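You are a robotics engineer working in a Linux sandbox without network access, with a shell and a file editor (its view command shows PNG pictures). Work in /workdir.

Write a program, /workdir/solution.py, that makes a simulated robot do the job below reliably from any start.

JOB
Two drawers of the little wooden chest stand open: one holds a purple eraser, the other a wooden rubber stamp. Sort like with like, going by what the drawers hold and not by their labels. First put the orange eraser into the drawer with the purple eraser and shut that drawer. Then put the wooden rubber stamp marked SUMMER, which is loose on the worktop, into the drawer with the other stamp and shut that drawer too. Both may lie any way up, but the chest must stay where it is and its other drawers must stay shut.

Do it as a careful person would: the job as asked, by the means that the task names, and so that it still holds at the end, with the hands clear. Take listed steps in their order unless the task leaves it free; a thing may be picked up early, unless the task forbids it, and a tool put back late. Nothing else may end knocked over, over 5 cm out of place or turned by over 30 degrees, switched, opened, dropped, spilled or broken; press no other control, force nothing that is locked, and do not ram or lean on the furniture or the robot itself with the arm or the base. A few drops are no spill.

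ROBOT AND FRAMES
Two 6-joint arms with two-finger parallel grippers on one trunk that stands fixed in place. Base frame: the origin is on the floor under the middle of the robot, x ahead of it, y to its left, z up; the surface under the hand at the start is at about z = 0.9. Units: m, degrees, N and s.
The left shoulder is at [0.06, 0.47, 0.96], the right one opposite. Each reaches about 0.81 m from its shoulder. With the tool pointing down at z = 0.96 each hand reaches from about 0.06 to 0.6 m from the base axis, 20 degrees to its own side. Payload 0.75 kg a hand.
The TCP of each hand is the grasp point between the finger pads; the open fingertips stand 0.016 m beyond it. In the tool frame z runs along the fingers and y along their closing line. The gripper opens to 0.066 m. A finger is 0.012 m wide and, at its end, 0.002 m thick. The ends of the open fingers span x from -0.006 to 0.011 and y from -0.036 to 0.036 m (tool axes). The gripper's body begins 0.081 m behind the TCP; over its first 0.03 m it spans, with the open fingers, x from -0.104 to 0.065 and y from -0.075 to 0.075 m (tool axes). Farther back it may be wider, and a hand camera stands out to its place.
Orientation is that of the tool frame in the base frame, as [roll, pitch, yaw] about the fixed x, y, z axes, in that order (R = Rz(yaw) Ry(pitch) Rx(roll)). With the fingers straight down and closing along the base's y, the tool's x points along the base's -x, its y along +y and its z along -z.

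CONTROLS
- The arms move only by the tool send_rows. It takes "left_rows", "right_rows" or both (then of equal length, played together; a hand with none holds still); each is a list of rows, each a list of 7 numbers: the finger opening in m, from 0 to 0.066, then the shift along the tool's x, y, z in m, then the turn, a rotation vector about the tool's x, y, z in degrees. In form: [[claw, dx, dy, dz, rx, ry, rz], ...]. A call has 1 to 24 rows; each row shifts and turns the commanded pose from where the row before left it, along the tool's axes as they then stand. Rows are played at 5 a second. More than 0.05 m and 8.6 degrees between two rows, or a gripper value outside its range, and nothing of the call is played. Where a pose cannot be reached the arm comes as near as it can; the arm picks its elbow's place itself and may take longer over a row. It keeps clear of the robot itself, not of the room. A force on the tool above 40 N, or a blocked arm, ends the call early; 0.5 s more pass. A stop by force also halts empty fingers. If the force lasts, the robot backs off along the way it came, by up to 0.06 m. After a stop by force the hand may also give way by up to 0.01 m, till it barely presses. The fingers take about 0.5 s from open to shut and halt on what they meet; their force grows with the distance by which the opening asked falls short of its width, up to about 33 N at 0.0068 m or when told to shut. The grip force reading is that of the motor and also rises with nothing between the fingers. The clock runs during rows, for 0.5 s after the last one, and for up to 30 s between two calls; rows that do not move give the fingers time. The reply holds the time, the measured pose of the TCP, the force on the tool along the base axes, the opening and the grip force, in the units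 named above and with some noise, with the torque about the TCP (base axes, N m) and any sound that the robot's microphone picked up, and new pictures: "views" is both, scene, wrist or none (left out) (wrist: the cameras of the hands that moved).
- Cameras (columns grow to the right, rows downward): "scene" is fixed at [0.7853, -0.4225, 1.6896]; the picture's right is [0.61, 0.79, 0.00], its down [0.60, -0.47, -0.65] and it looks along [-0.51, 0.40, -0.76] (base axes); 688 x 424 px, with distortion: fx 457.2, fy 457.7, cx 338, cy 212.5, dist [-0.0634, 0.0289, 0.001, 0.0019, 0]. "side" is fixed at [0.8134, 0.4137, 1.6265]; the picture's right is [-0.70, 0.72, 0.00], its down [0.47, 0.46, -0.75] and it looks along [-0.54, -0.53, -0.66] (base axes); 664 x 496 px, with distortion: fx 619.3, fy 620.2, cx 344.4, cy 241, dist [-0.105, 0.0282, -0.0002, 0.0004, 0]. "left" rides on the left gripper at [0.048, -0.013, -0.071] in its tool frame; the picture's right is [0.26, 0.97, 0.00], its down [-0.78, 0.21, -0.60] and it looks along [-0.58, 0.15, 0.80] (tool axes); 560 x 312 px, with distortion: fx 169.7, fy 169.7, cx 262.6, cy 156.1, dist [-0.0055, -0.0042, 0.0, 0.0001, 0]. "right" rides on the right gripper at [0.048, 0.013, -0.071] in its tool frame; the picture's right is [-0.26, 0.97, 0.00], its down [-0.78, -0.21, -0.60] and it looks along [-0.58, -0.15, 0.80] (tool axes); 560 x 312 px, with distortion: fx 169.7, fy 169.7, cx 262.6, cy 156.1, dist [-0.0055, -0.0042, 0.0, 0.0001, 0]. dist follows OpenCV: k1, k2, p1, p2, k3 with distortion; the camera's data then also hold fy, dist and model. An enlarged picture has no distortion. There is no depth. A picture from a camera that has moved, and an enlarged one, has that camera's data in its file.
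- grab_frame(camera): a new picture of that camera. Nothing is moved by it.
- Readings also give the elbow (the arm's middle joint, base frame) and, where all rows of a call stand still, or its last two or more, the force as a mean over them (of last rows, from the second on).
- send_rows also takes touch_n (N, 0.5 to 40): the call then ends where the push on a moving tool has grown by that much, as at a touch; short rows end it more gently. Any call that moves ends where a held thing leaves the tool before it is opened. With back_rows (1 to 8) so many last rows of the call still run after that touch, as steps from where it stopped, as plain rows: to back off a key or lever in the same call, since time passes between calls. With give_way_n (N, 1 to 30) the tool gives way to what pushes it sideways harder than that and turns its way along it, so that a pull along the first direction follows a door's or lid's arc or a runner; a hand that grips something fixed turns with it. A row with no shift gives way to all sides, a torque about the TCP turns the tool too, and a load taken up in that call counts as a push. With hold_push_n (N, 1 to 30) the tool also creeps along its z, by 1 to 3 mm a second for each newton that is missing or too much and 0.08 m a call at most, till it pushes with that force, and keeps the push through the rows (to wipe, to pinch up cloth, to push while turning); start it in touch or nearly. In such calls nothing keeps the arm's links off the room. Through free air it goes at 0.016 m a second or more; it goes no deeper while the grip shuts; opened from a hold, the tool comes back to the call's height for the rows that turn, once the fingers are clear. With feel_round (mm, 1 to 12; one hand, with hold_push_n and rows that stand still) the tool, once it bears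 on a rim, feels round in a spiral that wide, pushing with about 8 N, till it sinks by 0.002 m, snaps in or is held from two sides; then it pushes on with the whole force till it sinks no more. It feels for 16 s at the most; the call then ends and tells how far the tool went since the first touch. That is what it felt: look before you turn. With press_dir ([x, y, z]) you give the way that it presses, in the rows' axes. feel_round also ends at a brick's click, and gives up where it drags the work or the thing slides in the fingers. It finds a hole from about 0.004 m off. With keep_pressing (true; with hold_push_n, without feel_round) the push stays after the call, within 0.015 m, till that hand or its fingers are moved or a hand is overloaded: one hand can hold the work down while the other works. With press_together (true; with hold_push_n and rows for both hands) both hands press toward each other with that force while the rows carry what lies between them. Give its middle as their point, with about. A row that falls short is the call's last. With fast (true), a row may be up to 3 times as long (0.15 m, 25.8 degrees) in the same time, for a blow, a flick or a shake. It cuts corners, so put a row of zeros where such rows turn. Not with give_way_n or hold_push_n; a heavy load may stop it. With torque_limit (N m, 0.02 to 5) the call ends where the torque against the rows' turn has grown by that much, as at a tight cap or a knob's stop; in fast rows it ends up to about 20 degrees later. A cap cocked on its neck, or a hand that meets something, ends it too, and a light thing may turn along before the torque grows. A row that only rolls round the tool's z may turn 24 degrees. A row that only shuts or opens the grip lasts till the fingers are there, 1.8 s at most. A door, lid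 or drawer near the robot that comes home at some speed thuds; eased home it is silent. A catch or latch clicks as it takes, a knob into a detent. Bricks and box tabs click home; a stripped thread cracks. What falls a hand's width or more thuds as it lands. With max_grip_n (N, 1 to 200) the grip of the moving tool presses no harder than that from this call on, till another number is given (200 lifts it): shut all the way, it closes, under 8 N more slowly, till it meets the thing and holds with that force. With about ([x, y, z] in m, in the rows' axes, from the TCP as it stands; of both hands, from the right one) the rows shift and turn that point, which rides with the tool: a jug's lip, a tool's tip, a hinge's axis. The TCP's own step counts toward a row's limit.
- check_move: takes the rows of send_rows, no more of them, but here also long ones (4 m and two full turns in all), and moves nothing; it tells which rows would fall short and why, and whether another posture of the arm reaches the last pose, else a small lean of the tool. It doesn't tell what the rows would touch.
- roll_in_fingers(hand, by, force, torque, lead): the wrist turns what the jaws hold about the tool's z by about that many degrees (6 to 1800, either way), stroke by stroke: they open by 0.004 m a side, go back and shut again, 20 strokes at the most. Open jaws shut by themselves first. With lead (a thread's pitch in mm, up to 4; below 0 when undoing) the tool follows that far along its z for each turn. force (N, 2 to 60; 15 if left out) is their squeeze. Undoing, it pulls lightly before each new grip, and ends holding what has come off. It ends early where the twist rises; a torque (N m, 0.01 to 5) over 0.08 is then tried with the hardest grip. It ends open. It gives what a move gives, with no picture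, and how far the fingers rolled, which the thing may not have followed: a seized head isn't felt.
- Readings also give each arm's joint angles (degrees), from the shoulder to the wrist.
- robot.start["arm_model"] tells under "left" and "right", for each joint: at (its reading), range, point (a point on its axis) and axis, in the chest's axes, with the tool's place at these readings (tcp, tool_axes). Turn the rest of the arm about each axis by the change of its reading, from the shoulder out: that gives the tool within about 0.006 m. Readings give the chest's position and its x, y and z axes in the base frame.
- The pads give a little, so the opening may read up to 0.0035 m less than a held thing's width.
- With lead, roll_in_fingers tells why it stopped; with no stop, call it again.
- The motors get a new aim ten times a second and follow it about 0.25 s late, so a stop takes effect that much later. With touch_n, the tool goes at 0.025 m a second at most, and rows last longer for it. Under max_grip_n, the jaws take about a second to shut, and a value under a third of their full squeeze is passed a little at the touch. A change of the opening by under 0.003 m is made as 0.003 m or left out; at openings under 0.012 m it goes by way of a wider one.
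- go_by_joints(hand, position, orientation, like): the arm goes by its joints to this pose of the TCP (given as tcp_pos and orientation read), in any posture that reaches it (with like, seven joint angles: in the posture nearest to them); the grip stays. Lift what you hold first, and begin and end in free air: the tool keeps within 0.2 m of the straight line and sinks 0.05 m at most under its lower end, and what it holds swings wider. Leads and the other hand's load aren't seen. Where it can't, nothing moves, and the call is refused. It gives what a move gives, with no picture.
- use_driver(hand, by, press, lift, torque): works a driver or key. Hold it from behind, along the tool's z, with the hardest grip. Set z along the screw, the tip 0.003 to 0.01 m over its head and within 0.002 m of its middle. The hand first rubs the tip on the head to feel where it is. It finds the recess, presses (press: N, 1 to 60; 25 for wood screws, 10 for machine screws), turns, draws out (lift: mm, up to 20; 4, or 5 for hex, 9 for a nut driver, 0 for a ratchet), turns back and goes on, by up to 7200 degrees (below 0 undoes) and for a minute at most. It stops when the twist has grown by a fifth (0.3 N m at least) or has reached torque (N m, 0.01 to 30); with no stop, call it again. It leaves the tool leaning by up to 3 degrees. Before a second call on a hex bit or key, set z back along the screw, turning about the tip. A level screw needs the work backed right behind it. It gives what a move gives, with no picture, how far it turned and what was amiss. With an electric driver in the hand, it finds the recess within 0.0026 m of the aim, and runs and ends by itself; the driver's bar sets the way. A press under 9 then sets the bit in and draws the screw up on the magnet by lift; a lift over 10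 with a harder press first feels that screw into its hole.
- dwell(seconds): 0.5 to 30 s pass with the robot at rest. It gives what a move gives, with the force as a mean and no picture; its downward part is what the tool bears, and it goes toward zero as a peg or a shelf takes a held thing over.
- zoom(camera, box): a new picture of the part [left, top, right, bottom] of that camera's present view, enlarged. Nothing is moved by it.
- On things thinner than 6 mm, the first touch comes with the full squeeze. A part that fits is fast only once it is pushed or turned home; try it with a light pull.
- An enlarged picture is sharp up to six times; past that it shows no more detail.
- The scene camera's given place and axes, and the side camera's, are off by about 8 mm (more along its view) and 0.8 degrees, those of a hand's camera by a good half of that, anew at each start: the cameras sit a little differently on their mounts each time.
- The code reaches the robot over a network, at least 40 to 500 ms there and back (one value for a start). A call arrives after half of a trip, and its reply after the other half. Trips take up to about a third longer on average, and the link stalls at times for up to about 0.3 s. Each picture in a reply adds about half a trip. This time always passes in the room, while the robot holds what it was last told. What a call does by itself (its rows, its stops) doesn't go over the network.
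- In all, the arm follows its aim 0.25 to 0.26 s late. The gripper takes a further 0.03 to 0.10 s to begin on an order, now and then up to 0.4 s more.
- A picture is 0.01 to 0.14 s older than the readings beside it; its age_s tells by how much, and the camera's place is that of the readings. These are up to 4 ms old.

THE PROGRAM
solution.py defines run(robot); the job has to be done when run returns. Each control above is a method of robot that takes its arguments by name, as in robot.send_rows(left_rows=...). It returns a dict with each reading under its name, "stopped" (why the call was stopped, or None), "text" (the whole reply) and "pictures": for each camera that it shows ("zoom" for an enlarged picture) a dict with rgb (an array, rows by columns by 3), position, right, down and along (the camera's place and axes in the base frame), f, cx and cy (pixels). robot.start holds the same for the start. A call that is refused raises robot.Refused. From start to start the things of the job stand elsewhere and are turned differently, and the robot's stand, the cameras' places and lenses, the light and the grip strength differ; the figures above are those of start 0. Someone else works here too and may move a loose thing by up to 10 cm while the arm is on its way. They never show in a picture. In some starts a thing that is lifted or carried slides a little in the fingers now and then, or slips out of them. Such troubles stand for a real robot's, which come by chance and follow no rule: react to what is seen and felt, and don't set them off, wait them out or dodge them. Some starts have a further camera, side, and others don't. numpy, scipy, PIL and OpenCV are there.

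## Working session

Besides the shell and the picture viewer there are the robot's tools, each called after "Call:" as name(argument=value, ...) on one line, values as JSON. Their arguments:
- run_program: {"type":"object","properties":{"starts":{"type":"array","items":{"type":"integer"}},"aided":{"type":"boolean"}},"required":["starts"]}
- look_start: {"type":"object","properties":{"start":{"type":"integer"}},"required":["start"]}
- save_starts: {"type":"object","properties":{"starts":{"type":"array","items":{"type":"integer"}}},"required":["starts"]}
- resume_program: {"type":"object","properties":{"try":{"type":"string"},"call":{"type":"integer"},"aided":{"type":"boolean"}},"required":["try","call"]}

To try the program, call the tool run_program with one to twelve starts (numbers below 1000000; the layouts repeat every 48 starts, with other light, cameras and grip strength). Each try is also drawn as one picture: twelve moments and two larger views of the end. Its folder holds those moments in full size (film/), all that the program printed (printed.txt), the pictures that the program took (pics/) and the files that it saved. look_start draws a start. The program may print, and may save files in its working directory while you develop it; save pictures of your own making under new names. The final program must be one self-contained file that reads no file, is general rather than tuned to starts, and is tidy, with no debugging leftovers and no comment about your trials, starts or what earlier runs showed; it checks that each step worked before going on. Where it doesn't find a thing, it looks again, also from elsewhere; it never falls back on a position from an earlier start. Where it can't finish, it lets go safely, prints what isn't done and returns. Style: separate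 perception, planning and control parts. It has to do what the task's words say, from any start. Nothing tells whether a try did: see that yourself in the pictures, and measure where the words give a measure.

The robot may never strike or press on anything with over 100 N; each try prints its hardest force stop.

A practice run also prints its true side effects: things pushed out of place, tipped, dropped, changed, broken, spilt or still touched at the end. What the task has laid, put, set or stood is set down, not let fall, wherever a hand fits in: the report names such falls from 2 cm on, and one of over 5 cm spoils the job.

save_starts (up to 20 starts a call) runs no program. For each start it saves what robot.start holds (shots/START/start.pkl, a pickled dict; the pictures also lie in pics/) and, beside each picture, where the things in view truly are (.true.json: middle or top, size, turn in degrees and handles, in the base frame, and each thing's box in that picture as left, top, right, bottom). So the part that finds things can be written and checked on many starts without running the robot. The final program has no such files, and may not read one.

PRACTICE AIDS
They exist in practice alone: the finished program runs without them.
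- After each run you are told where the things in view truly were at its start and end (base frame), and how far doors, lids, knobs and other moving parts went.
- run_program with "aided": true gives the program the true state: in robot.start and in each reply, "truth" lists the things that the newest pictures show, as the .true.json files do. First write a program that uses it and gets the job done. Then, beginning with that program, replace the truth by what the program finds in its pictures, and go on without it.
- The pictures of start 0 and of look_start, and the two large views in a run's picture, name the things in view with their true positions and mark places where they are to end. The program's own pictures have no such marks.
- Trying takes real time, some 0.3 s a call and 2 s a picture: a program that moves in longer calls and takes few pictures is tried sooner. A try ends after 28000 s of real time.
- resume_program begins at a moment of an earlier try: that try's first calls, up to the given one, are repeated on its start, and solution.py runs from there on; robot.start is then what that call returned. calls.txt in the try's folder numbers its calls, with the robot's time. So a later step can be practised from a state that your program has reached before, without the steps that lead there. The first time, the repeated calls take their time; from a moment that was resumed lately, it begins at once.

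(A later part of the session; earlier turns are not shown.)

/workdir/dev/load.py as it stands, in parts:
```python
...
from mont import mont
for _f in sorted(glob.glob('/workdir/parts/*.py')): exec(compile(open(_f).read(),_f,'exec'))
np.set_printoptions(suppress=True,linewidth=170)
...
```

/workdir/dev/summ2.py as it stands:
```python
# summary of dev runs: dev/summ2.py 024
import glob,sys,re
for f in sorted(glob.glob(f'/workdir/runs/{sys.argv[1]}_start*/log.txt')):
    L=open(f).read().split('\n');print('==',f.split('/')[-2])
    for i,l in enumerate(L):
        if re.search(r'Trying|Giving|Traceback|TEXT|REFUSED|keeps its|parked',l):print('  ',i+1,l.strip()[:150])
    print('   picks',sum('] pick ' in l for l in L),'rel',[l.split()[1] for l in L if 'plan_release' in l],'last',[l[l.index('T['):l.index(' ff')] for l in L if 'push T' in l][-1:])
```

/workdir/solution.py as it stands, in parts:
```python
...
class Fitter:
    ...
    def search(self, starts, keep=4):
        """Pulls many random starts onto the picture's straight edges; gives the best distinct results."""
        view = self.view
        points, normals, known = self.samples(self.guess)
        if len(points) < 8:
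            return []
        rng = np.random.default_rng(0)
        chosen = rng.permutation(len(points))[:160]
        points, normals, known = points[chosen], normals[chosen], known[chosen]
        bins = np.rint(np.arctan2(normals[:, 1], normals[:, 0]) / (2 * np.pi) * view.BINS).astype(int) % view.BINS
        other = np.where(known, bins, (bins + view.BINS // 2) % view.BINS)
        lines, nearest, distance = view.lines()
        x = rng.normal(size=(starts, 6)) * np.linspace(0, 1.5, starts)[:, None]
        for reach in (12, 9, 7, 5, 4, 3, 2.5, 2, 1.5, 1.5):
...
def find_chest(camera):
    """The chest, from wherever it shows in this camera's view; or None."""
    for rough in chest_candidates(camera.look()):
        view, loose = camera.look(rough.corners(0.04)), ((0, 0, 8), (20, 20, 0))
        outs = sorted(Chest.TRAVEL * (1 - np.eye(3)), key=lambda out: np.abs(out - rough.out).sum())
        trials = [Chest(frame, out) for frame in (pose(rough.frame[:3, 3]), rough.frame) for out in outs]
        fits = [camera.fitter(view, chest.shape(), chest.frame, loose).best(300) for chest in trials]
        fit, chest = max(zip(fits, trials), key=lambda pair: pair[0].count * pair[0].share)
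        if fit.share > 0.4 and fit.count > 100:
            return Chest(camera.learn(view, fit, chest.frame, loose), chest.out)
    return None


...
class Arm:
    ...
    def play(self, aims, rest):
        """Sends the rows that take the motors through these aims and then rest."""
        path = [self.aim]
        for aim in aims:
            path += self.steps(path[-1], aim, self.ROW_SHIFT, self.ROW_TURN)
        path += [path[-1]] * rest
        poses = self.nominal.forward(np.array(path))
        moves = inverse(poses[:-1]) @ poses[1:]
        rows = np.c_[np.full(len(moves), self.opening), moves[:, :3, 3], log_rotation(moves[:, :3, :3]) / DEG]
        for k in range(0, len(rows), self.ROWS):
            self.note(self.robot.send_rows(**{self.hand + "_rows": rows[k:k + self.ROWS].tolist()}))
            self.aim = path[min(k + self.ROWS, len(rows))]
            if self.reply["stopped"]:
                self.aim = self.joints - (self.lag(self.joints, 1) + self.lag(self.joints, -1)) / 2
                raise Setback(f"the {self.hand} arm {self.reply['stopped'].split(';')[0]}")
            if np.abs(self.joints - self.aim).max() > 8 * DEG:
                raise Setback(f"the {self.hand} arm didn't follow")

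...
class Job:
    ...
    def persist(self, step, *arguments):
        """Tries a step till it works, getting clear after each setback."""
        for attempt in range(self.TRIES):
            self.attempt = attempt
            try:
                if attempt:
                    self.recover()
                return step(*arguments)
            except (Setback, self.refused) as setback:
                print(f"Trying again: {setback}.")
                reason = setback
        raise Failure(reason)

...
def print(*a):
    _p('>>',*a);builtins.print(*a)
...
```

Call:
run_program(starts=[290,292,294,295,297,299], aided=true)

```text
start 290: the program ran to its end; ended at 289 s after 168 calls; force stops 0; side effects: none; picture: runs/026_start290/film.png
truly, at the start (base frame, m): eraser middle [0.389, -0.231, 0.906], turned -40.0 degrees; inside of the tags drawer top [0.521, -0.079, 0.958], turned -90.0 degrees; tags drawer middle [0.518, -0.079, 0.97], slid to 0.075 (shut 0.0, open 0.075); summer stamp middle [0.349, 0.214, 0.913], turned -122.0 degrees; inside of the gems drawer top [0.521, 0.0, 0.958], turned -90.0 degrees; gems drawer middle [0.518, 0.0, 0.97], slid to 0.075 (shut 0.0, open 0.075); eraser middle [0.54, -0.078, 0.964], turned -90.0 degrees; foam square middle [0.533, 0.356, 0.901], turned -90.0 degrees; foam square middle [0.533, 0.343, 0.901], turned -90.0 degrees; school stamp middle [0.54, 0.0, 0.971], turned -90.0 degrees; foam square middle [0.545, 0.356, 0.901], turned -90.0 degrees; foam square middle [0.533, 0.331, 0.901], turned -90.0 degrees; foam square middle [0.545, 0.343, 0.901], turned -90.0 degrees; foam square middle [0.533, 0.319, 0.901], turned -90.0 degrees; foam square middle [0.558, 0.356, 0.901],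 turned -90.0 degrees; foam square middle [0.545, 0.331, 0.901], turned -90.0 degrees
truly, at the end (base frame, m): eraser middle [0.582, -0.075, 0.969], turned 50.0 degrees; inside of the tags drawer top [0.601, -0.076, 0.958], turned -91.0 degrees; tags drawer middle [0.599, -0.075, 0.97], slid to 0.0 (shut 0.0, open 0.075); summer stamp middle [0.586, 0.003, 0.971], turned -90.0 degrees; gems drawer middle [0.6, 0.003, 0.97], slid to 0.0 (shut 0.0, open 0.075); foam square middle [0.533, 0.356, 0.901], turned -90.0 degrees; foam square middle [0.533, 0.343, 0.901], turned -90.0 degrees; foam square middle [0.533, 0.331, 0.901], turned -90.0 degrees; foam square middle [0.545, 0.356, 0.901], turned -90.0 degrees; foam square middle [0.533, 0.319, 0.901], turned -90.0 degrees; foam square middle [0.545, 0.343, 0.901], turned -90.0 degrees; foam square middle [0.545, 0.331, 0.901], turned -90.0 degrees; foam square middle [0.558, 0.356, 0.901], turned -90.0 degrees; foam square middle [0.545, 0.319, 0.901], turned -90.0 degrees; foam square middle [0.558, 0.343, 0.901], turned -90.0 degrees; foam square middle [0.558, 0.331, 0.901], turned -90.0 degrees
truly, parts that move: tags drawer slides from 0 (shut) to 75 (open) mm: 75 at the start, -0 to 75 on the way, 0 at the end; gems drawer slides from 0 (shut) to 75 (open) mm: 75 at the start, -0 to 75 on the way, 0 at the end; buttons drawer slides from 0 (shut) to 75 (open) mm: 0 at the start, 0 to 0 on the way, 0 at the end; spares drawer slides from 0 (shut) to 75 (open) mm: 0 at the start, 0 to 0 on the way, 0 at the end; studs drawer slides from 0 (shut) to 75 (open) mm: 0 at the start, 0 to 0 on the way, 0 at the end; top middle drawer unit drawer slides from 0 (shut) to 475 (open) mm: 0 at the start, 0 to 0 on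 the way, 0 at the end; scraps drawer slides from 0 (shut) to 75 (open) mm: 0 at the start, 0 to 0 on the way, 0 at the end; top right drawer unit drawer slides from 0 (shut) to 475 (open) mm: 0 at the start, 0 to 0 on the way, 0 at the end
Done: put the orange eraser with the purple eraser
Done: shut the purple eraser's drawer
Done: put the SUMMER stamp with the other stamp
Done: shut the other stamp's drawer
cpu 83 calls 168

start 292: the program ran to its end; ended at 458 s after 189 calls; force stops 0; side effects: none; picture: runs/026_start292/film.png
truly, at the start (base frame, m): eraser middle [0.381, -0.256, 0.906], turned -101.0 degrees; inside of the tags drawer top [0.521, -0.029, 0.958], turned -90.0 degrees; tags drawer middle [0.518, -0.029, 0.97], slid to 0.075 (shut 0.0, open 0.075); summer stamp middle [0.483, 0.164, 0.913], turned -55.0 degrees; inside of the gems drawer top [0.521, 0.05, 0.958], turned -90.0 degrees; gems drawer middle [0.518, 0.05, 0.97], slid to 0.075 (shut 0.0, open 0.075); school stamp middle [0.54, 0.05, 0.971], turned -90.0 degrees; eraser middle [0.54, -0.028, 0.964], turned -90.0 degrees; buttons drawer middle [0.593, 0.129, 0.97], slid to 0.0 (shut 0.0, open 0.075); trim chest middle [0.6, 0.05, 0.952], turned -90.0 degrees; studs drawer middle [0.593, 0.129, 0.92], slid to 0.0 (shut 0.0, open 0.075); foam square middle [0.558, 0.306, 0.901], turned -90.0 degrees
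truly, at the end (base frame, m): eraser middle [0.584, -0.025, 0.97], turned 49.0 degrees; inside of the tags drawer top [0.602, -0.027, 0.958], turned -89.0 degrees; tags drawer middle [0.6, -0.027, 0.97], slid to 0.0 (shut 0.0, open 0.075); summer stamp middle [0.581, 0.052, 0.971], turned -89.0 degrees; inside of the gems drawer top [0.6, 0.052, 0.958], turned -89.0 degrees; gems drawer middle [0.598, 0.052, 0.97], slid to 0.0012 (shut 0.0, open 0.075); foam square middle [0.533, 0.406, 0.901], turned -90.0 degrees; foam square middle [0.533, 0.393, 0.901], turned -90.0 degrees; foam square middle [0.533, 0.381, 0.901], turned -90.0 degrees; foam square middle [0.533, 0.368, 0.901], turned -90.0 degrees; foam square middle [0.545, 0.406, 0.901], turned -90.0 degrees; foam square middle [0.545, 0.393, 0.901], turned -90.0 degrees; foam square middle [0.545, 0.381, 0.901], turned -90.0 degrees; foam square middle [0.545, 0.368, 0.901], turned -90.0 degrees; foam square middle [0.558, 0.406, 0.901], turned -90.0 degrees; foam square middle [0.545, 0.356, 0.901], turned -90.0 degrees
truly, parts that move: tags drawer slides from 0 (shut) to 75 (open) mm: 75 at the start, -0 to 75 on the way, 0 at the end; gems drawer slides from 0 (shut) to 75 (open) mm: 75 at the start, 1.2 to 75 on the way, 1.2 at the end; buttons drawer slides from 0 (shut) to 75 (open) mm: 0 at the start, 0 to 0 on the way, 0 at the end; studs drawer slides from 0 (shut) to 75 (open) mm: 0 at the start, 0 to 0 on the way, 0 at the end; spares drawer slides from 0 (shut) to 75 (open) mm: 0 at the start, 0 to 0 on the way, 0 at the end; scraps drawer slides from 0 (shut) to 75 (open) mm: 0 at the start, 0 to 0 on the way, 0 at the end; second middle drawer unit drawer slides from 0 (shut) to 475 (open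) mm: 0 at the start, 0 to 0 on the way, 0 at the end
Trying again: the orange eraser isn't where it was.
Done: put the orange eraser with the purple eraser
Done: shut the purple eraser's drawer
Done: put the SUMMER stamp with the other stamp
Done: shut the other stamp's drawer
cpu 104 calls 189

start 294: the program ran to its end; ended at 312 s after 165 calls; force stops 0; side effects: none; picture: runs/026_start294/film.png
truly, at the start (base frame, m): eraser middle [0.405, -0.201, 0.906], turned 151.0 degrees; inside of the tags drawer top [0.521, -0.129, 0.958], turned -90.0 degrees; tags drawer middle [0.518, -0.129, 0.97], slid to 0.075 (shut 0.0, open 0.075); summer stamp middle [0.518, 0.125, 0.913], turned -26.0 degrees; inside of the gems drawer top [0.521, -0.05, 0.958], turned -90.0 degrees; gems drawer middle [0.518, -0.05, 0.97], slid to 0.075 (shut 0.0, open 0.075); eraser middle [0.54, -0.128, 0.964], turned -90.0 degrees; school stamp middle [0.54, -0.05, 0.971], turned -90.0 degrees; foam square middle [0.533, 0.306, 0.901], turned -90.0 degrees; trim chest middle [0.6, -0.05, 0.952], turned -90.0 degrees; foam square middle [0.533, 0.293, 0.901], turned -90.0 degrees; foam square middle [0.545, 0.306, 0.901], turned -90.0 degrees; spares drawer middle [0.593, -0.05, 0.92], slid to 0.0 (shut 0.0, open 0.075); foam square middle [0.533, 0.281, 0.901], turned -90.0 degrees; foam square middle [0.545, 0.293, 0.901], turned -90.0 degrees; buttons drawer middle [0.593, 0.029, 0.97], slid to 0.0 (shut 0.0, open 0.075)
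truly, at the end (base frame, m): eraser middle [0.584, -0.128, 0.97], turned -127.0 degrees; inside of the tags drawer top [0.599, -0.127, 0.958], turned -90.0 degrees; tags drawer middle [0.597, -0.127, 0.97], slid to 0.0 (shut 0.0, open 0.075); summer stamp middle [0.581, -0.048, 0.971], turned -89.0 degrees; inside of the gems drawer top [0.6, -0.048, 0.958], turned -90.0 degrees; gems drawer middle [0.597, -0.048, 0.97], slid to 0.0 (shut 0.0, open 0.075); foam square middle [0.533, 0.306, 0.901], turned -90.0 degrees; foam square middle [0.533, 0.293, 0.901], turned -90.0 degrees; foam square middle [0.545, 0.306, 0.901], turned -90.0 degrees; foam square middle [0.533, 0.281, 0.901], turned -90.0 degrees; foam square middle [0.545, 0.293, 0.901], turned -90.0 degrees; foam square middle [0.533, 0.269, 0.901], turned -90.0 degrees; foam square middle [0.558, 0.306, 0.901], turned -90.0 degrees; foam square middle [0.545, 0.281, 0.901], turned -90.0 degrees; foam square middle [0.558, 0.293, 0.901], turned -90.0 degrees; foam square middle [0.545, 0.269, 0.901], turned -90.0 degrees
truly, parts that move: tags drawer slides from 0 (shut) to 75 (open) mm: 75 at the start, -0 to 75 on the way, 0 at the end; gems drawer slides from 0 (shut) to 75 (open) mm: 75 at the start, -0 to 75 on the way, 0 at the end; spares drawer slides from 0 (shut) to 75 (open) mm: 0 at the start, 0 to 0 on the way, 0 at the end; buttons drawer slides from 0 (shut) to 75 (open) mm: 0 at the start, 0 to 0 on the way, 0 at the end; studs drawer slides from 0 (shut) to 75 (open) mm: 0 at the start, 0 to 0 on the way, 0 at the end; scraps drawer slides from 0 (shut) to 75 (open) mm: 0 at the start, 0 to 0 on the way, 0 at the end
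Done: put the orange eraser with the purple eraser
Done: shut the purple eraser's drawer
Done: put the SUMMER stamp with the other stamp
Done: shut the other stamp's drawer
cpu 84 calls 165

start 295: the program ran to its end; ended at 333 s after 164 calls; force stops 0; side effects: none; picture: runs/026_start295/film.png
truly, at the start (base frame, m): eraser middle [0.447, -0.313, 0.906], turned -138.0 degrees; inside of the tags drawer top [0.521, -0.129, 0.958], turned -90.0 degrees; tags drawer middle [0.518, -0.129, 0.97], slid to 0.075 (shut 0.0, open 0.075); summer stamp middle [0.474, 0.022, 0.913], turned -64.0 degrees; inside of the gems drawer top [0.521, -0.05, 0.958], turned -90.0 degrees; gems drawer middle [0.518, -0.05, 0.97], slid to 0.075 (shut 0.0, open 0.075); eraser middle [0.54, -0.128, 0.964], turned -90.0 degrees; school stamp middle [0.54, -0.05, 0.971], turned -90.0 degrees; foam square middle [0.533, 0.306, 0.901], turned -90.0 degrees; foam square middle [0.533, 0.293, 0.901], turned -90.0 degrees; foam square middle [0.545, 0.306, 0.901], turned -90.0 degrees; foam square middle [0.533, 0.281, 0.901], turned -90.0 degrees; foam square middle [0.545, 0.293, 0.901], turned -90.0 degrees; foam square middle [0.558, 0.306, 0.901], turned -90.0 degrees; foam square middle [0.533, 0.268, 0.901], turned -90.0 degrees; foam square middle [0.545, 0.281, 0.901], turned -90.0 degrees
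truly, at the end (base frame, m): eraser middle [0.581, -0.126, 0.969], turned -129.0 degrees; tags drawer middle [0.597, -0.127, 0.97], slid to 0.0007 (shut 0.0, open 0.075); summer stamp middle [0.583, -0.044, 0.971], turned -86.0 degrees; gems drawer middle [0.598, -0.048, 0.97], slid to 0.0 (shut 0.0, open 0.075); foam square middle [0.533, 0.306, 0.901], turned -90.0 degrees; foam square middle [0.533, 0.293, 0.901], turned -90.0 degrees; foam square middle [0.545, 0.306, 0.901], turned -90.0 degrees; foam square middle [0.533, 0.281, 0.901], turned -90.0 degrees; foam square middle [0.545, 0.293, 0.901], turned -90.0 degrees; foam square middle [0.533, 0.268, 0.901], turned -90.0 degrees; foam square middle [0.558, 0.306, 0.901], turned -90.0 degrees; foam square middle [0.545, 0.281, 0.901], turned -90.0 degrees; foam square middle [0.558, 0.293, 0.901], turned -90.0 degrees; foam square middle [0.545, 0.268, 0.901], turned -90.0 degrees; foam square middle [0.57, 0.306, 0.901], turned -90.0 degrees; foam square middle [0.558, 0.281, 0.901], turned -90.0 degrees
truly, parts that move: tags drawer slides from 0 (shut) to 75 (open) mm: 75 at the start, -0 to 75 on the way, 0.7 at the end; gems drawer slides from 0 (shut) to 75 (open) mm: 75 at the start, -0 to 75 on the way, 0 at the end; spares drawer slides from 0 (shut) to 75 (open) mm: 0 at the start, 0 to 0 on the way, 0 at the end; buttons drawer slides from 0 (shut) to 75 (open) mm: 0 at the start, 0 to 0 on the way, 0 at the end; studs drawer slides from 0 (shut) to 75 (open) mm: 0 at the start, 0 to 0 on the way, 0 at the end; top middle drawer unit drawer slides from 0 (shut) to 475 (open) mm: 0 at the start, 0 to 0 on the way, 0 at the end; scraps drawer slides from 0 (shut) to 75 (open) mm: 0 at the start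, 0 to 0 on the way, 0 at the end; top right drawer unit drawer slides from 0 (shut) to 475 (open) mm: 0 at the start, 0 to 0 on the way, 0 at the end
Done: put the orange eraser with the purple eraser
Done: shut the purple eraser's drawer
Done: put the SUMMER stamp with the other stamp
Done: shut the other stamp's drawer
cpu 82 calls 164

start 297: the program ran to its end; ended at 310 s after 176 calls; force stops 0; side effects: none; picture: runs/026_start297/film.png
truly, at the start (base frame, m): eraser middle [0.425, -0.196, 0.906], turned -156.0 degrees; inside of the tags drawer top [0.521, -0.129, 0.958], turned -90.0 degrees; tags drawer middle [0.518, -0.129, 0.97], slid to 0.075 (shut 0.0, open 0.075); summer stamp middle [0.369, 0.149, 0.913], turned 72.0 degrees; inside of the gems drawer top [0.521, -0.05, 0.958], turned -90.0 degrees; gems drawer middle [0.518, -0.05, 0.97], slid to 0.075 (shut 0.0, open 0.075); eraser middle [0.54, -0.128, 0.964], turned -90.0 degrees; school stamp middle [0.54, -0.05, 0.971], turned -90.0 degrees; foam square middle [0.533, 0.306, 0.901], turned -90.0 degrees; foam square middle [0.533, 0.293, 0.901], turned -90.0 degrees; foam square middle [0.545, 0.306, 0.901], turned -90.0 degrees; foam square middle [0.533, 0.281, 0.901], turned -90.0 degrees; foam square middle [0.545, 0.293, 0.901], turned -90.0 degrees; foam square middle [0.558, 0.306, 0.901], turned -90.0 degrees; foam square middle [0.533, 0.268, 0.901], turned -90.0 degrees; foam square middle [0.545, 0.281, 0.901], turned -90.0 degrees
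truly, at the end (base frame, m): eraser middle [0.586, -0.121, 0.97], turned -137.0 degrees; inside of the tags drawer top [0.603, -0.125, 0.958], turned -90.0 degrees; tags drawer middle [0.6, -0.125, 0.97], slid to 0.0 (shut 0.0, open 0.075); summer stamp middle [0.588, -0.044, 0.971], turned 94.0 degrees; inside of the gems drawer top [0.603, -0.046, 0.958], turned -90.0 degrees; gems drawer middle [0.6, -0.046, 0.97], slid to 0.0 (shut 0.0, open 0.075); foam square middle [0.533, 0.306, 0.901], turned -90.0 degrees; foam square middle [0.533, 0.293, 0.901], turned -90.0 degrees; foam square middle [0.545, 0.306, 0.901], turned -90.0 degrees; foam square middle [0.533, 0.281, 0.901], turned -90.0 degrees; foam square middle [0.545, 0.293, 0.901], turned -90.0 degrees; foam square middle [0.533, 0.268, 0.901], turned -90.0 degrees; foam square middle [0.558, 0.306, 0.901], turned -90.0 degrees; foam square middle [0.545, 0.281, 0.901], turned -90.0 degrees; foam square middle [0.558, 0.293, 0.901], turned -90.0 degrees; foam square middle [0.545, 0.268, 0.901], turned -90.0 degrees
truly, parts that move: tags drawer slides from 0 (shut) to 75 (open) mm: 75 at the start, -0 to 75 on the way, 0 at the end; gems drawer slides from 0 (shut) to 75 (open) mm: 75 at the start, -0 to 75 on the way, 0 at the end; buttons drawer slides from 0 (shut) to 75 (open) mm: 0 at the start, 0 to 0 on the way, 0 at the end; scraps drawer slides from 0 (shut) to 75 (open) mm: 0 at the start, 0 to 0 on the way, 0 at the end; studs drawer slides from 0 (shut) to 75 (open) mm: 0 at the start, 0 to 0 on the way, 0 at the end; spares drawer slides from 0 (shut) to 75 (open) mm: 0 at the start, 0 to 0 on the way, 0 at the end
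Done: put the orange eraser with the purple eraser
Done: shut the purple eraser's drawer
Done: put the SUMMER stamp with the other stamp
Done: shut the other stamp's drawer
cpu 93 calls 176

start 299: the program ran to its end; ended at 352 s after 208 calls; force stops 0; side effects: none; picture: runs/026_start299/film.png
truly, at the start (base frame, m): eraser middle [0.355, -0.09, 0.906], turned 140.0 degrees; inside of the tags drawer top [0.521, -0.029, 0.958], turned -90.0 degrees; tags drawer middle [0.518, -0.029, 0.97], slid to 0.075 (shut 0.0, open 0.075); summer stamp middle [0.373, 0.226, 0.913], turned 43.0 degrees; inside of the gems drawer top [0.521, 0.05, 0.958], turned -90.0 degrees; gems drawer middle [0.518, 0.05, 0.97], slid to 0.075 (shut 0.0, open 0.075); school stamp middle [0.54, 0.05, 0.971], turned -90.0 degrees; buttons drawer middle [0.593, 0.129, 0.97], slid to 0.0 (shut 0.0, open 0.075); eraser middle [0.54, -0.028, 0.964], turned -90.0 degrees; studs drawer middle [0.593, 0.129, 0.92], slid to 0.0 (shut 0.0, open 0.075); foam square middle [0.558, 0.306, 0.901], turned -90.0 degrees; foam square middle [0.545, 0.331, 0.901], turned -90.0 degrees; foam square middle [0.558, 0.319, 0.901], turned -90.0 degrees; foam square middle [0.57, 0.294, 0.901], turned -90.0 degrees; foam square middle [0.545, 0.344, 0.901], turned -90.0 degrees; trim chest middle [0.6, 0.05, 0.952], turned -90.0 degrees
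truly, at the end (base frame, m): eraser middle [0.582, -0.024, 0.97], turned 45.0 degrees; inside of the tags drawer top [0.6, -0.027, 0.958], turned -90.0 degrees; tags drawer middle [0.597, -0.027, 0.97], slid to 0.0 (shut 0.0, open 0.075); summer stamp middle [0.587, 0.051, 0.971], turned -85.0 degrees; inside of the gems drawer top [0.599, 0.052, 0.958], turned -90.0 degrees; gems drawer middle [0.596, 0.052, 0.97], slid to 0.0004 (shut 0.0, open 0.075); foam square middle [0.533, 0.393, 0.901], turned -90.0 degrees; foam square middle [0.533, 0.381, 0.901], turned -90.0 degrees; foam square middle [0.533, 0.368, 0.901], turned -90.0 degrees; foam square middle [0.545, 0.406, 0.901], turned -90.0 degrees; foam square middle [0.545, 0.393, 0.901], turned -90.0 degrees; foam square middle [0.545, 0.381, 0.901], turned -90.0 degrees; foam square middle [0.545, 0.368, 0.901], turned -90.0 degrees; foam square middle [0.545, 0.356, 0.901], turned -90.0 degrees; foam square middle [0.558, 0.393, 0.901], turned -90.0 degrees; foam square middle [0.558, 0.381, 0.901], turned -90.0 degrees
truly, parts that move: tags drawer slides from 0 (shut) to 75 (open) mm: 75 at the start, -0 to 75 on the way, 0 at the end; gems drawer slides from 0 (shut) to 75 (open) mm: 75 at the start, -0 to 75 on the way, 0.4 at the end; buttons drawer slides from 0 (shut) to 75 (open) mm: 0 at the start, 0 to 0 on the way, 0 at the end; studs drawer slides from 0 (shut) to 75 (open) mm: 0 at the start, 0 to 0 on the way, 0 at the end; spares drawer slides from 0 (shut) to 75 (open) mm: 0 at the start, 0 to 0 on the way, 0 at the end; top middle drawer unit drawer slides from 0 (shut) to 475 (open) mm: 0 at the start, 0 to 0 on the way, 0 at the end; scraps drawer slides from 0 (shut) to 75 (open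) mm: 0 at the start, 0 to 0 on the way, -0 at the end; second middle drawer unit drawer slides from 0 (shut) to 475 (open) mm: 0 at the start, 0 to 0 on the way, 0 at the end
Done: put the orange eraser with the purple eraser
Done: shut the purple eraser's drawer
Trying again: the SUMMER stamp isn't where it was.
Done: put the SUMMER stamp with the other stamp
Done: shut the other stamp's drawer
cpu 112 calls 208
```

```bash
cd /workdir; python dev/summ2.py 026; cat > dev/cov.py <<'EOF'
import glob,pickle,sys,dis,types
done=set()
for f in glob.glob('/workdir/runs/*/cov.pkl'):
    L=open(f.replace('cov.pkl','solution.py')).read().split('\n')
    done|={(L[n-2].strip(),L[n-1].strip()) for n in pickle.load(open(f,'rb')) if n>1}
src=''.join(open(f).read() for f in sorted(glob.glob('/workdir/parts/*.py')));L=src.split('\n')
def lines(c):
    s={l for _,_,l in c.co_lines() if l}
    for k in c.co_consts:
        if isinstance(k,types.CodeType):s|=lines(k)
    return s
for n in sorted(lines(compile(src,'s','exec'))):
    t=L[n-1].strip()
    if (L[n-2].strip(),t) not in done and not t.startswith(('raise Setback','raise Failure','return None','return []','"""')):print(n,t[:130])
EOF
python dev/cov.py
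```

```text
== 026_start290
   picks 2 rel ['4.7', '4.2', '2.1'] last ['T[0.0, 0.0] ch[606.   3. 952.] y-91 t0']
== 026_start292
   38 >> Trying again: the orange eraser isn't where it was.
   picks 3 rel ['4.6', '4.5', '2.5', '2.4'] last ['T[0.0, 1.2] ch[606.  52. 952.] y-89 t0']
== 026_start294
   picks 3 rel ['4.6', '2.1'] last ['T[0.0, -0.0] ch[604. -48. 952.] y-90 t0']
== 026_start295
   picks 3 rel ['4.9', '5.0', '2.7'] last ['T[0.7, 0.0] ch[605. -48. 952.] y-91 t0']
== 026_start297
   picks 2 rel ['4.9', '2.5'] last ['T[0.0, -0.0] ch[607. -46. 952.] y-90 t0']
== 026_start299
   125 >> Trying again: the SUMMER stamp isn't where it was.
   picks 3 rel ['4.5', '2.3'] last ['T[0.0, 0.4] ch[603.  52. 952.] y-90 t0']
6 import cv2
7 import numpy as np
8 from scipy.linalg import block_diag
9 from scipy.ndimage import map_coordinates
10 from scipy.spatial.transform import Rotation
12 MM = 1e-3
13 DEG = np.pi / 180
14 HANDS = ("left", "right")
15 TABLE_Z = 0.9
16 UP = np.array([0.0, 0.0, 1.0])
19 class Setback(Exception):
23 class Failure(Exception):
31 def unit(v):
36 def exp_rotation(vector):
41 def log_rotation(matrix):
45 def pose(position=(0, 0, 0), rotation=np.eye(3)):
53 def turn(axis, degrees):
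59 def shift(x=0.0, y=0.0, z=0.0):
63 def inverse(frame):
67 def carry(frame, points):
72 def heading(frame):
77 def gap(a, b):
82 def blend(a, b, share):
88 def twist_between(a, b):
94 def twisted(frame, twist):
100 def twist_map(frame):
106 def freedom(frame, turns, shifts):
111 def ramp(values, zero, one):
115 def shrunk(box, margin):
120 def box_corners(box):
124 def box_frame_points(box, step):
132 def box_grid(box, counts):
138 def ray_depth(origin, rays, boxes):
148 def box_distance(points, boxes):
163 class Shape:
173 def __init__(self, boxes, edges, step, marks=()):
184 def seen_from(self, eye):
195 def rounded_edges(box, radius):
197 core = shrunk(box, radius)
198 corners = box_corners(core)
199 return [(a, b, np.sign(core.mean(0) - a) * (a == b), radius)
200 for i, a in enumerate(corners) for b in corners[:i] if (a == b).sum() == 2]
203 def box_edges(box):
214 def rectangle_marks(quality, half_x, half_y, z, across):
216 ring = np.array([(-half_x, -half_y, z), (half_x, -half_y, z), (half_x, half_y, z), (-half_x, half_y, z)]) * MM
217 return [(quality, 0.9 * a + 0.1 * b, 0.1 * a + 0.9 * b, across * MM * np.cross(UP, unit(b - a)))
218 for a, b in zip(ring, np.roll(ring, -1, 0))]
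221 class Chest:
224 BODY = np.array([[0, -120, 0], [110, 120, 104]]) * MM
225 COLUMNS = np.array([-78.67, 0.0, 78.67]) * MM      # the drawers' middles along y
226 HALF, WALL, TRAVEL, LENGTH = 36 * MM, 3 * MM, 75 * MM, 102 * MM
227 BOTTOM, FLOOR, RIM, CEILING = 55 * MM, 58 * MM, 98 * MM, 100 * MM
228 SHUT, KNOB_OPENING = 1.5 * MM, 34 * MM             # how far a shut drawer may stand out; the fingers round a knob
229 LABEL_HALF, LABEL_Z = 22 * MM, np.array([82, 94]) * MM
230 ROW_PITCH, KNOB_Z, KNOB_RADIUS, KNOB_LENGTH = 50 * MM, 70 * MM, 7 * MM, 17 * MM
232 def __init__(self, frame, out):
236 def with_out(self, column, out):
239 def corners(self, margin=0.0, column=None):
246 def drawer_box(self, column):
251 def drawer_boards(self, column):
259 def knob_box(self, column, top_row=True):
264 def drawer_edges(self, column):
279 def front_edges(self, y, x, drop):
284 def solids(self, hollow=False):
293 def holds(self, column, points):
299 def shape(self):
306 class Thing:
309 ROUNDING = 2 * MM
311 def __init__(self, name, half, shape, rolls, coloured, colour):
312 self.name, self.half, self.shape = name, np.array(half) * MM, shape
313 self.rests = [turn("x", roll) for roll in rolls]               # the ways in which it can lie
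314 self.coloured, self.colour = np.array(coloured) * MM, colour   # the part that it is known by
315 self.symmetric = self.coloured[:, 0].mean() == 0               # whether its two ends look alike
316 self.corners = box_corners(self.box())
318 def box(self, margin=0.0):
321 def resting(self, turned):
325 def uprights(self, frame):
332 def eraser_shape(colour):
333 sleeve = np.array([[-29.8, -11.1, -6], [8.3, 11.1, 6]]) * MM
334 rubber = np.array([[-31, -11, -5.9], [31, 11, 5.9]]) * MM
335 bare = np.array([[7, -11, -5.9], [31, 11, 5.9]]) * MM
336 edges = [(start, end, (0, 0, 0)) for start, end, _ in box_edges(sleeve)]
337 edges += [edge for edge in rounded_edges(bare, 2 * MM) if max(edge[0][0], edge[1][0]) > 20 * MM]
338 edges += [edge for edge in rounded_edges(rubber, 2 * MM) if max(edge[0][0], edge[1][0]) < 0]
339 lip = np.array([(8.3, -11.1, -6), (8.3, 11.1, -6), (8.3, 11.1, 6), (8.3, -11.1, 6)]) * MM
340 marks = []
341 for a, b in zip(lip, np.roll(lip, -1, 0)):
342 marks += [(quality, 0.8 * a + 0.2 * b, 0.2 * a + 0.8 * b, (-3 * MM, 0, 0)) for quality in ("glow", "ink")]
343 for p, q in ((a, b), (b, a)):
344 marks.append(("glow", p - (4 * MM, 0, 0), p - (34 * MM, 0, 0), 2.5 * MM * unit(q - p)))
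345 if colour == "purple":
346 middle = sleeve.mean(0)
347 marks = [(colour, a + middle, b + middle, across) for _, a, b, across in rectangle_marks(colour, 19, 11, 6, 2)]
348 return Shape([sleeve, shrunk(rubber, 0.6 * MM)], edges, 1.7 * MM, marks)
351 def stamp_shape():
352 wood = np.array([[-27, -14, -8.8], [27, 14, 13]]) * MM
353 rubber = np.array([[-25, -12, -13], [25, 12, -8.8]]) * MM
354 label = np.array([[-22.75, -9.9, 0], [22.75, 9.9, 13]]) * MM
355 text = rectangle_marks("ink", 18.8, 5.5, 13, 1.7)
356 edges = rounded_edges(wood, 2.5 * MM) + box_edges(label)[::6] + [(a, b, -across) for _, a, b, across in text[1::2]]
357 sole = rectangle_marks("red", 25, 12, -13, 2.5)
358 band = [("red", start, end, -1.8 * MM * UP) for _, start, end, _ in rectangle_marks("red", 25, 12, -8.8, 0)]
359 return Shape([shrunk(wood, 0.75 * MM), rubber], edges, 1.7 * MM, text + sole + band)
362 SLEEVE, BLOCK = [[-29, -10, -5], [8, 10, 5]], [[-26, -13, -8], [26, 13, 12]]
363 ORANGE_ERASER = Thing("orange eraser", (31, 11, 6), eraser_shape("orange"), (0, 90), SLEEVE, "orange")
364 PURPLE_ERASER = Thing("purple eraser", (31, 11, 6), eraser_shape("purple"), (0,), SLEEVE, "purple")
365 LOOSE_STAMP = Thing("SUMMER stamp", (27, 14, 13), stamp_shape(), (0, 90, 180, 270), BLOCK, "wood")
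366 OTHER_STAMP = Thing("other stamp", (27, 14, 13), stamp_shape(), (0,), BLOCK, "wood")
369 class Gripper:
372 OPEN, TIP, EYE = 0.066, np.array([3.3, 0, 16]) * MM, np.array([48, 0, -71]) * MM
373 BODY = np.array([[[-35, -76, -112], [28, 76, -81]], [[-104, -25, -145], [-60, 25, -95]],
374 [[-121, -25, -145], [-104, 25, -112]], [[33, -26, -92], [65, 26, -65]],
375 [[-30, -30, -215], [30, 30, -112]]]) * MM
377 @staticmethod
378 def section(opening, side, back):
384 @staticmethod
385 def hulls(opening):
389 @staticmethod
390 def finger_points(opening):
394 @staticmethod
395 def outline(opening):
405 class Kinematics:
408 LOW = np.array([-170, 14, 13, -130, 14, -170]) * DEG
409 HIGH = np.array([170, 170, 160, 130, 124, 170]) * DEG
410 AXES = "zyyxyx"
411 SIGNS = np.array([1, -1, 1, 1, 1, 1])
413 def __init__(self, start, hand):
421 def links(self, joints):
429 def forward(self, joints):
432 def twists(self, joints):
438 def inverse(self, tool):
452 def room(self, joints):
461 class View:
464 BINS = 24                                          # directions of an edge, from dark to bright
466 def __init__(self, picture, frame=None):
478 def pixels(self, points):
482 def project(self, points):
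485 def rays(self, pixels):
490 def index(self, pixels):
494 def free(self, pixels, border=3):
498 def outline(self, points):
503 def block(self, points, margin):
509 def behind(self, frame, boxes):
514 def between_pixels(self, picture, pixels):
518 def warmth(self):
522 def likeness(self, colour):
538 def quality(self, name):
549 def lines(self):
575 def camera_frame(picture):
580 class Fit:
583 def __init__(self, frame, share=0.0, count=0, marks=0.0, spread=np.eye(6), surprise=np.inf):
591 class Fitter:
597 def __init__(self, view, shape, guess, ways, hidden=None, dark_ground=True):
603 def frames(self, x):
607 def samples(self, frame):
628 def marks(self, frames):
652 def step(self, x, seen, normals, errors, weights):
662 def search(self, starts, keep=4):
694 def edges_near(self, pixels, normals, known, reach):
711 def refine(self, x, reaches=(3, 2.5, 2, 2)):
731 def best(self, starts=200):
740 class Camera:
743 def __init__(self, robot, name):
746 def zoom(self, box):
749 def look(self, points=None):
761 def fitter(self, view, shape, frame, loose, hidden=None):
767 def learn(self, view, fit, frame, loose):
783 class FixedCamera(Camera):
784 DRIFT = np.diag([0.05 * DEG] * 3 + [0.5 * MM] * 3) ** 2
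786 def __init__(self, robot, name):
791 def twists(self):
794 def adjust(self, change):
798 class HandCamera(Camera):
801 DRIFT = np.diag([0.15 * DEG] * 6 + [0.4 * MM] * 3) ** 2
802 FLEX = np.diag([0.6, 1, 1.2, 1.2, 1.5, 1.5, 0, 0, 0]) ** 2 * DEG ** 2      # for each radian of travel
804 def __init__(self, robot, arm):
810 @property
811 def frame(self):
814 def twists(self):
817 def adjust(self, change):
820 def look(self, points=None):
828 def find_mount(self):
847 def level_poses(xs, ys, z, headings):
853 def sample(view, picture, pixels, otherwise):
857 def outline_scores(view, likeness, frames, inside, corners, margin):
869 def best_apart(frames, scores, distance, count):
878 def coloured_places(view, likeness, area, step, z, lift):
885 def chest_candidates(view):
904 def chest_mask(view, chest):
911 def thing_likeness(view, thing, chest):
918 def thing_scores(view, likeness, thing, frames):
923 def thing_candidates(view, thing, chest, area, z):
936 def area_round(frame, reach):
940 def on_worktop(frame):
944 FIRM = ((0, 0, 0), (0, 0, 0))
945 MOVABLE = ((0.3, 0.3, 40), (100, 100, 0.3))            # where a loose thing lay is no guide to a camera's own place
948 def find_chest(camera):
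961 def register(camera, view, chest, hidden=None, loose=FIRM):
974 def borne_out(fit, marks, share):
979 def fit_thing(camera, view, thing, chest, frames, loose, marks):
987 def ways_to_lie(thing, frame, z):
995 def find_thing(camera, view, thing, chest, area, z):
1007 def find_again(camera, thing, chest, frame, loose):
1011 return find_in_drawer(view, thing, chest, [(frame, ((2, 2, 2), (1.5, 1.5, 1)))], marks=0.45)
1015 def fit_in_drawer(view, thing, chest, frame, loose, starts=150):
1022 def has_room(thing, frame, chest, others):
1028 def find_in_drawer(view, thing, chest, guesses, others=(), marks=0.6):
1037 def find_tumbled(views, thing, chest, column, others):
1039 def agreed(frame):
1040 fits = []
1041 for view in 2 * views:
1042 fits.append(fit_in_drawer(view, thing, chest, frame, ((2.5, 2.5, 2.5), (1.5, 1.5, 1.5)), 20))
1043 if borne_out(fits[-1], 0.45, 0.4):
1044 frame = view.frame @ fits[-1].frame
1045 fits = fits[len(views):]
1046 sure = sum(borne_out(fit, 0.6, 0.5) for fit in fits) >= 2 and has_room(thing, frame, chest, others)
1047 return sure * sum(fit.merit for fit in fits), frame
1049 guesses, found = tumbled_poses(thing, chest, column), []
1050 for view in views:
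1051 fits = [fit_in_drawer(view, thing, chest, guess, ((12, 12, 12), (13, 13, 4)), 100) for guess in guesses]
1052 fits.sort(key=lambda fit: -fit.merit)
1053 frames = [view.frame @ fit.frame for fit in fits if borne_out(fit, 0.45, 0.4)]
1054 found += [agreed(frame) for frame in [frame for frame in frames if has_room(thing, frame, chest, others)][:6]]
1055 merit, frame = max(found, key=lambda pair: pair[0], default=(0, None))
1056 return frame if merit > 0 else None
1059 def find_clutter(view, chest):
1068 def find_held(camera, view, thing, guesses, hidden):
1083 def label_out(view, chest, column, drop, farthest):
1097 def drawer_out(view, chest, column):
1104 def follow_chest(camera, view, chest, column):
1113 def resident_guesses(thing, chest, column):
1121 def release_guesses(thing, frame):
1130 def tumbled_poses(thing, chest, column):
1132 middle = chest.frame @ shift(-chest.out[column] / 2, Chest.COLUMNS[column], Chest.FLOOR)
1133 ways = range(0, 180 if thing.symmetric else 360, 30)
1134 turns = [turn("z", way) @ turn("y", lean)
1135 for lean in range(-90, 91, 30) for way in ways if abs(lean) < 90 or way < 90]
1136 return [middle @ thing.resting(turned @ rest) for turned in turns for rest in thing.rests]
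1139 def find_residents(view, chest):
1159 DOWN = turn("y", 180)
1160 STAND_OFF = 0.085                                      # how far back the hand stops for a look at what it goes for
1163 def maximise(score, bounds, samples=3000, rounds=14):
1182 def shortfall(value, wanted):
1186 def strain(kinematics, tools):
1193 def tightness(clearance):
1198 def where_reachable(strains, function, *stacks):
1206 def backed(tools, distance):
1210 class Room:
1213 BODY_POINTS = np.concatenate([box_frame_points(box, 0.014) for box in Gripper.BODY])
1215 def __init__(self, chest=None, things=(), clutter=None, hollow=False):
1221 def distance(self, frames, points):
1233 def height(self, frames, points):
1236 def hand(self, tools, opening):
1244 def travel(self, tools, opening, load):
1250 def plan_route(kinematics, room, start, goal, opening, load):
1267 def plan_look(kinematics, room, target, distance, lean, azimuth):
1287 class Grasp:
1293 def __init__(self, thing, roll, spare=18 * MM):
1299 def tools(self, x):
1304 def cost(self, x):
1307 def ways_out(self, room, frames, tools):
1315 def on_level(self, kinematics, room, frames, tools):
1324 def either_way(self, kinematics, room, frames, tools):
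1331 class Berth:
1334 GAP, HEADROOM = 4 * MM, 14 * MM
1336 def __init__(self, chest, column, resident, half):
1347 def poses(self, x):
1356 def tool(self, row, height, grip):
1360 def margin(self, frames):
1365 def finger_margin(self, tools):
1372 def rise(self, frames):
1376 def score(self, kinematics, room, x, grips):
1393 def plan_taking(kinematics, room, grasp, frame):
1401 def plan_stowing(kinematics, room, grasp, berth, frame):
1417 def plan_release(kinematics, room, berth, grip, earlier):
1425 def plan_spot(kinematics, room, chest, grasp, grips, bounds, more):
1446 def plan_staging(kinematics, room, chest, grasp, frame, again):
1456 def plan_drag(kinematics, room, chest, grasp, frame):
1461 fingers, half, points = Gripper.finger_points(0), grasp.half, grasp.points
1464 turned = turn("z", x[:, 2]) @ turn("y", -x[:, 3]) @ turn("z", x[:, 4]) @ DOWN
1465 tips = carry(turned, fingers)
1466 return shift(x[:, 0], x[:, 1], half[2]) @ pose(-tips[np.arange(len(x)), tips[..., 2].argmin(1)]) @ turned
1468 def ways(x):
1469 return (chest.frame @ turn("z", x[:, 5]))[:, :3, 0] * -0.08
1471 def clear(x, pressing, way):
1472 stages = (pressing, backed(pressing, 0.03), pose(way / 2) @ pressing, pose(way) @ pressing)
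1473 hand = [room.hand(stage, 0) for stage in stages]
1474 thing = [room.distance(pose(share * way) @ frame, points) + slack for share in (0.15, 0.3, 0.6, 1)]
1475 borne = [x[:, :2], x[:, :2] + 1.8 * half[2] * (unit(way) @ frame[:3, :2])]
1476 foothold = np.min((half[:2] - np.abs(borne)) / MM, (0, 2))
1477 crowding = 30 * room.clutter(carry(pose(way) @ frame, points * [1, 1, 0] - [0, 0, half[2]])).mean(1)
1478 return -tightness(np.min(hand + thing, 0)) - tightness(foothold + 2) - crowding
1481 pressing, way = frame @ tools(x), ways(x)
1482 strains = sum(strain(kinematics, t) for t in (pressing, backed(pressing, STAND_OFF), pose(way) @ pressing)) / 3
1483 cost = 0.01 * (x[:, 3] + np.abs(x[:, 4]) + 2 * np.abs(x[:, 5])) + 0.05 * np.abs(x[:, 0]) / MM
1484 return where_reachable(strains, clear, x, pressing, way) - cost
1486 slack = shortfall(room.distance(frame[None], points), 6)
1487 bounds = [(-half[0], half[0]), (-half[1], half[1]), (-180, 180), (0, 60), (-180, 180), (-85, 85)]
1488 value, x = maximise(score, bounds, 4000, 14)
1489 return value, tools(x[None])[0], pose(ways(x[None])[0])
1492 def plan_push(kinematics, chest, column, opening):
1518 class Arm:
1521 ROW_SHIFT, ROW_TURN, ROWS = 0.045, 8 * DEG, 24
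1522 TRIM = 0.8 * DEG
1523 COMPLIANCE = 2.6 * MM                              # up or sideways, for each newton and each metre of reach
1525 def __init__(self, robot, hand):
1535 def note(self, reply):
1541 @property
1542 def tool(self):
1545 def lag(self, joints, sense):
1553 def steps(self, start, end, shift_limit, turn_limit):
1561 def play(self, aims, rest):
1574 self.aim = self.joints - (self.lag(self.joints, 1) + self.lag(self.joints, -1)) / 2
1579 def reset_aim(self):
1585 except self.robot.Refused as refusal:
1586 print(f"The {self.hand} arm keeps its aim: {refusal}")
1588 def follow(self, path, step=0.03):
1603 def line(self, tool, step=0.01):
1614 def push(self, start, end, force, step):
1623 def miss(self, tool):
1628 def settle(self, tool, within):
1634 def grip(self, opening):
1643 class Hold:
1646 def __init__(self, arm, thing, frame, roll):
1650 @property
1651 def grip(self):
1655 @property
1656 def frame(self):
1659 def is_gripped(self):
1663 class Job:
1664 WORKTOP = (0.15, 0.72)
1665 TRIES = 18
1667 def __init__(self, robot):
1685 def things(self, without=None):
1690 def room(self, without=None):
1693 def travel(self, arm, tool, without=None):
1707 def park(self):
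1712 def enter(self, arm, tool, step=0.01):
1717 def withdraw(self):
1721 def point_at(self, target, distance, lean, azimuth, arms=None):
1732 def persist(self, step, *arguments):
1745 def recover(self):
1747 self.hold = None
1754 def prepare(self, arm):
1765 def viewpoints(self, skip=0):
1781 self.recover()
1783 def survey(self):
1793 def glance(self, things):
1805 def inspect(self):
1822 def search_worktop(self, camera, thing, reach):
1828 def drawer_views(self, column):
1836 def sightings(self, thing):
1844 for column, _ in self.residents.values():
1845 yield find_tumbled(list(self.drawer_views(column)), thing, self.chest, column, self.things())
1847 def locate(self, thing):
1853 def sight(self, arm, thing, goal, loose):
1865 def check_grip(self):
1869 def look_past_hold(self, points):
1875 def watch_hold(self):
1883 return 0
1890 def berth(self, resident, half):
1894 def best_arm(self, plan):
1898 def choose_grasp(self, thing):
1905 def plan_pick(self, thing, resident, grasp, may_stage):
1926 firsts.append((Grasp(thing, grasp.roll @ turn("z", 90)), 4))
1935 def approach(self, arm, thing, tool):
1947 def pick(self, thing, arm, grasp, row):
1963 arm.grip(grasp.opening)
1972 def drag(self, thing, grasp):
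1974 frame, room = self.places[thing] @ grasp.roll, self.room(thing)
1975 score, grip, way, arm = self.best_arm(lambda kinematics: plan_drag(kinematics, room, self.chest, grasp, frame))
1976 if score < -14 or not on_worktop(frame):
1977 del self.places[thing]
1978 self.misses += 1
1982 pressing = self.places[thing] @ grasp.roll @ grip
1983 if room.hand(pressing[None], 0)[0] < min(room.hand((frame @ grip)[None], 0)[0] - 2, 4):
1985 return shift(z=2 * MM) @ pressing
1987 arm.opening = 0
1988 self.approach(arm, thing, tool)
1989 start, force = shift(z=-2 * MM) @ tool(), -7 * UP
1990 self.places[thing] = way @ self.places[thing]
1991 arm.push(shift(z=2 * MM) @ start, start, force, 2 * MM)
1992 arm.push(start, way @ start, force, 5 * MM)
1993 self.way_back = [backed(shift(z=0.01) @ arm.tool, 0.04), shift(z=0.01) @ arm.tool]
1994 self.withdraw()
1995 self.sight(arm, thing, arm.tool, 8)
1997 def let_go(self, opening):
2003 def set_down(self, spot=None):
2007 spot = plan_spot(arm.kinematics, self.room(), self.chest, grasp, lambda x: hold.grip, [], lambda x, f: 0)[1]
2017 def lower(self, berth, row):
2040 def put_in(self, resident):
2048 break
2061 self.withdraw()
2062 self.set_down()
2065 def is_stowed(self, thing, frame, column):
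2068 def look_after_release(self, thing, column):
2077 def fetch(self, thing, resident, may_stage):
2082 return self.drag(thing, grasp)
2088 def stow(self, thing, resident):
2104 def measure_drawer(self, column):
2118 def take_knob(self, column):
2133 arm.grip(Chest.KNOB_OPENING)
2137 def push_home(self, arm, column, moment):
2165 arm.push(tool(out), tool(out + slid[-1]), force(-2, 0), 2 * MM)
2172 def shut(self, column):
2189 def run(self):
2204 except Exception as failure:                   # whatever it is, the hands have to get clear
2205 print(f"Giving up: {failure}. Not done: {'; '.join(left)}.")
2208 except Failure as failure:
2209 print(f"The hands aren't parked: {failure}.")
2211 def finish(self):
2214 self.set_down()
2218 def run(robot):
```

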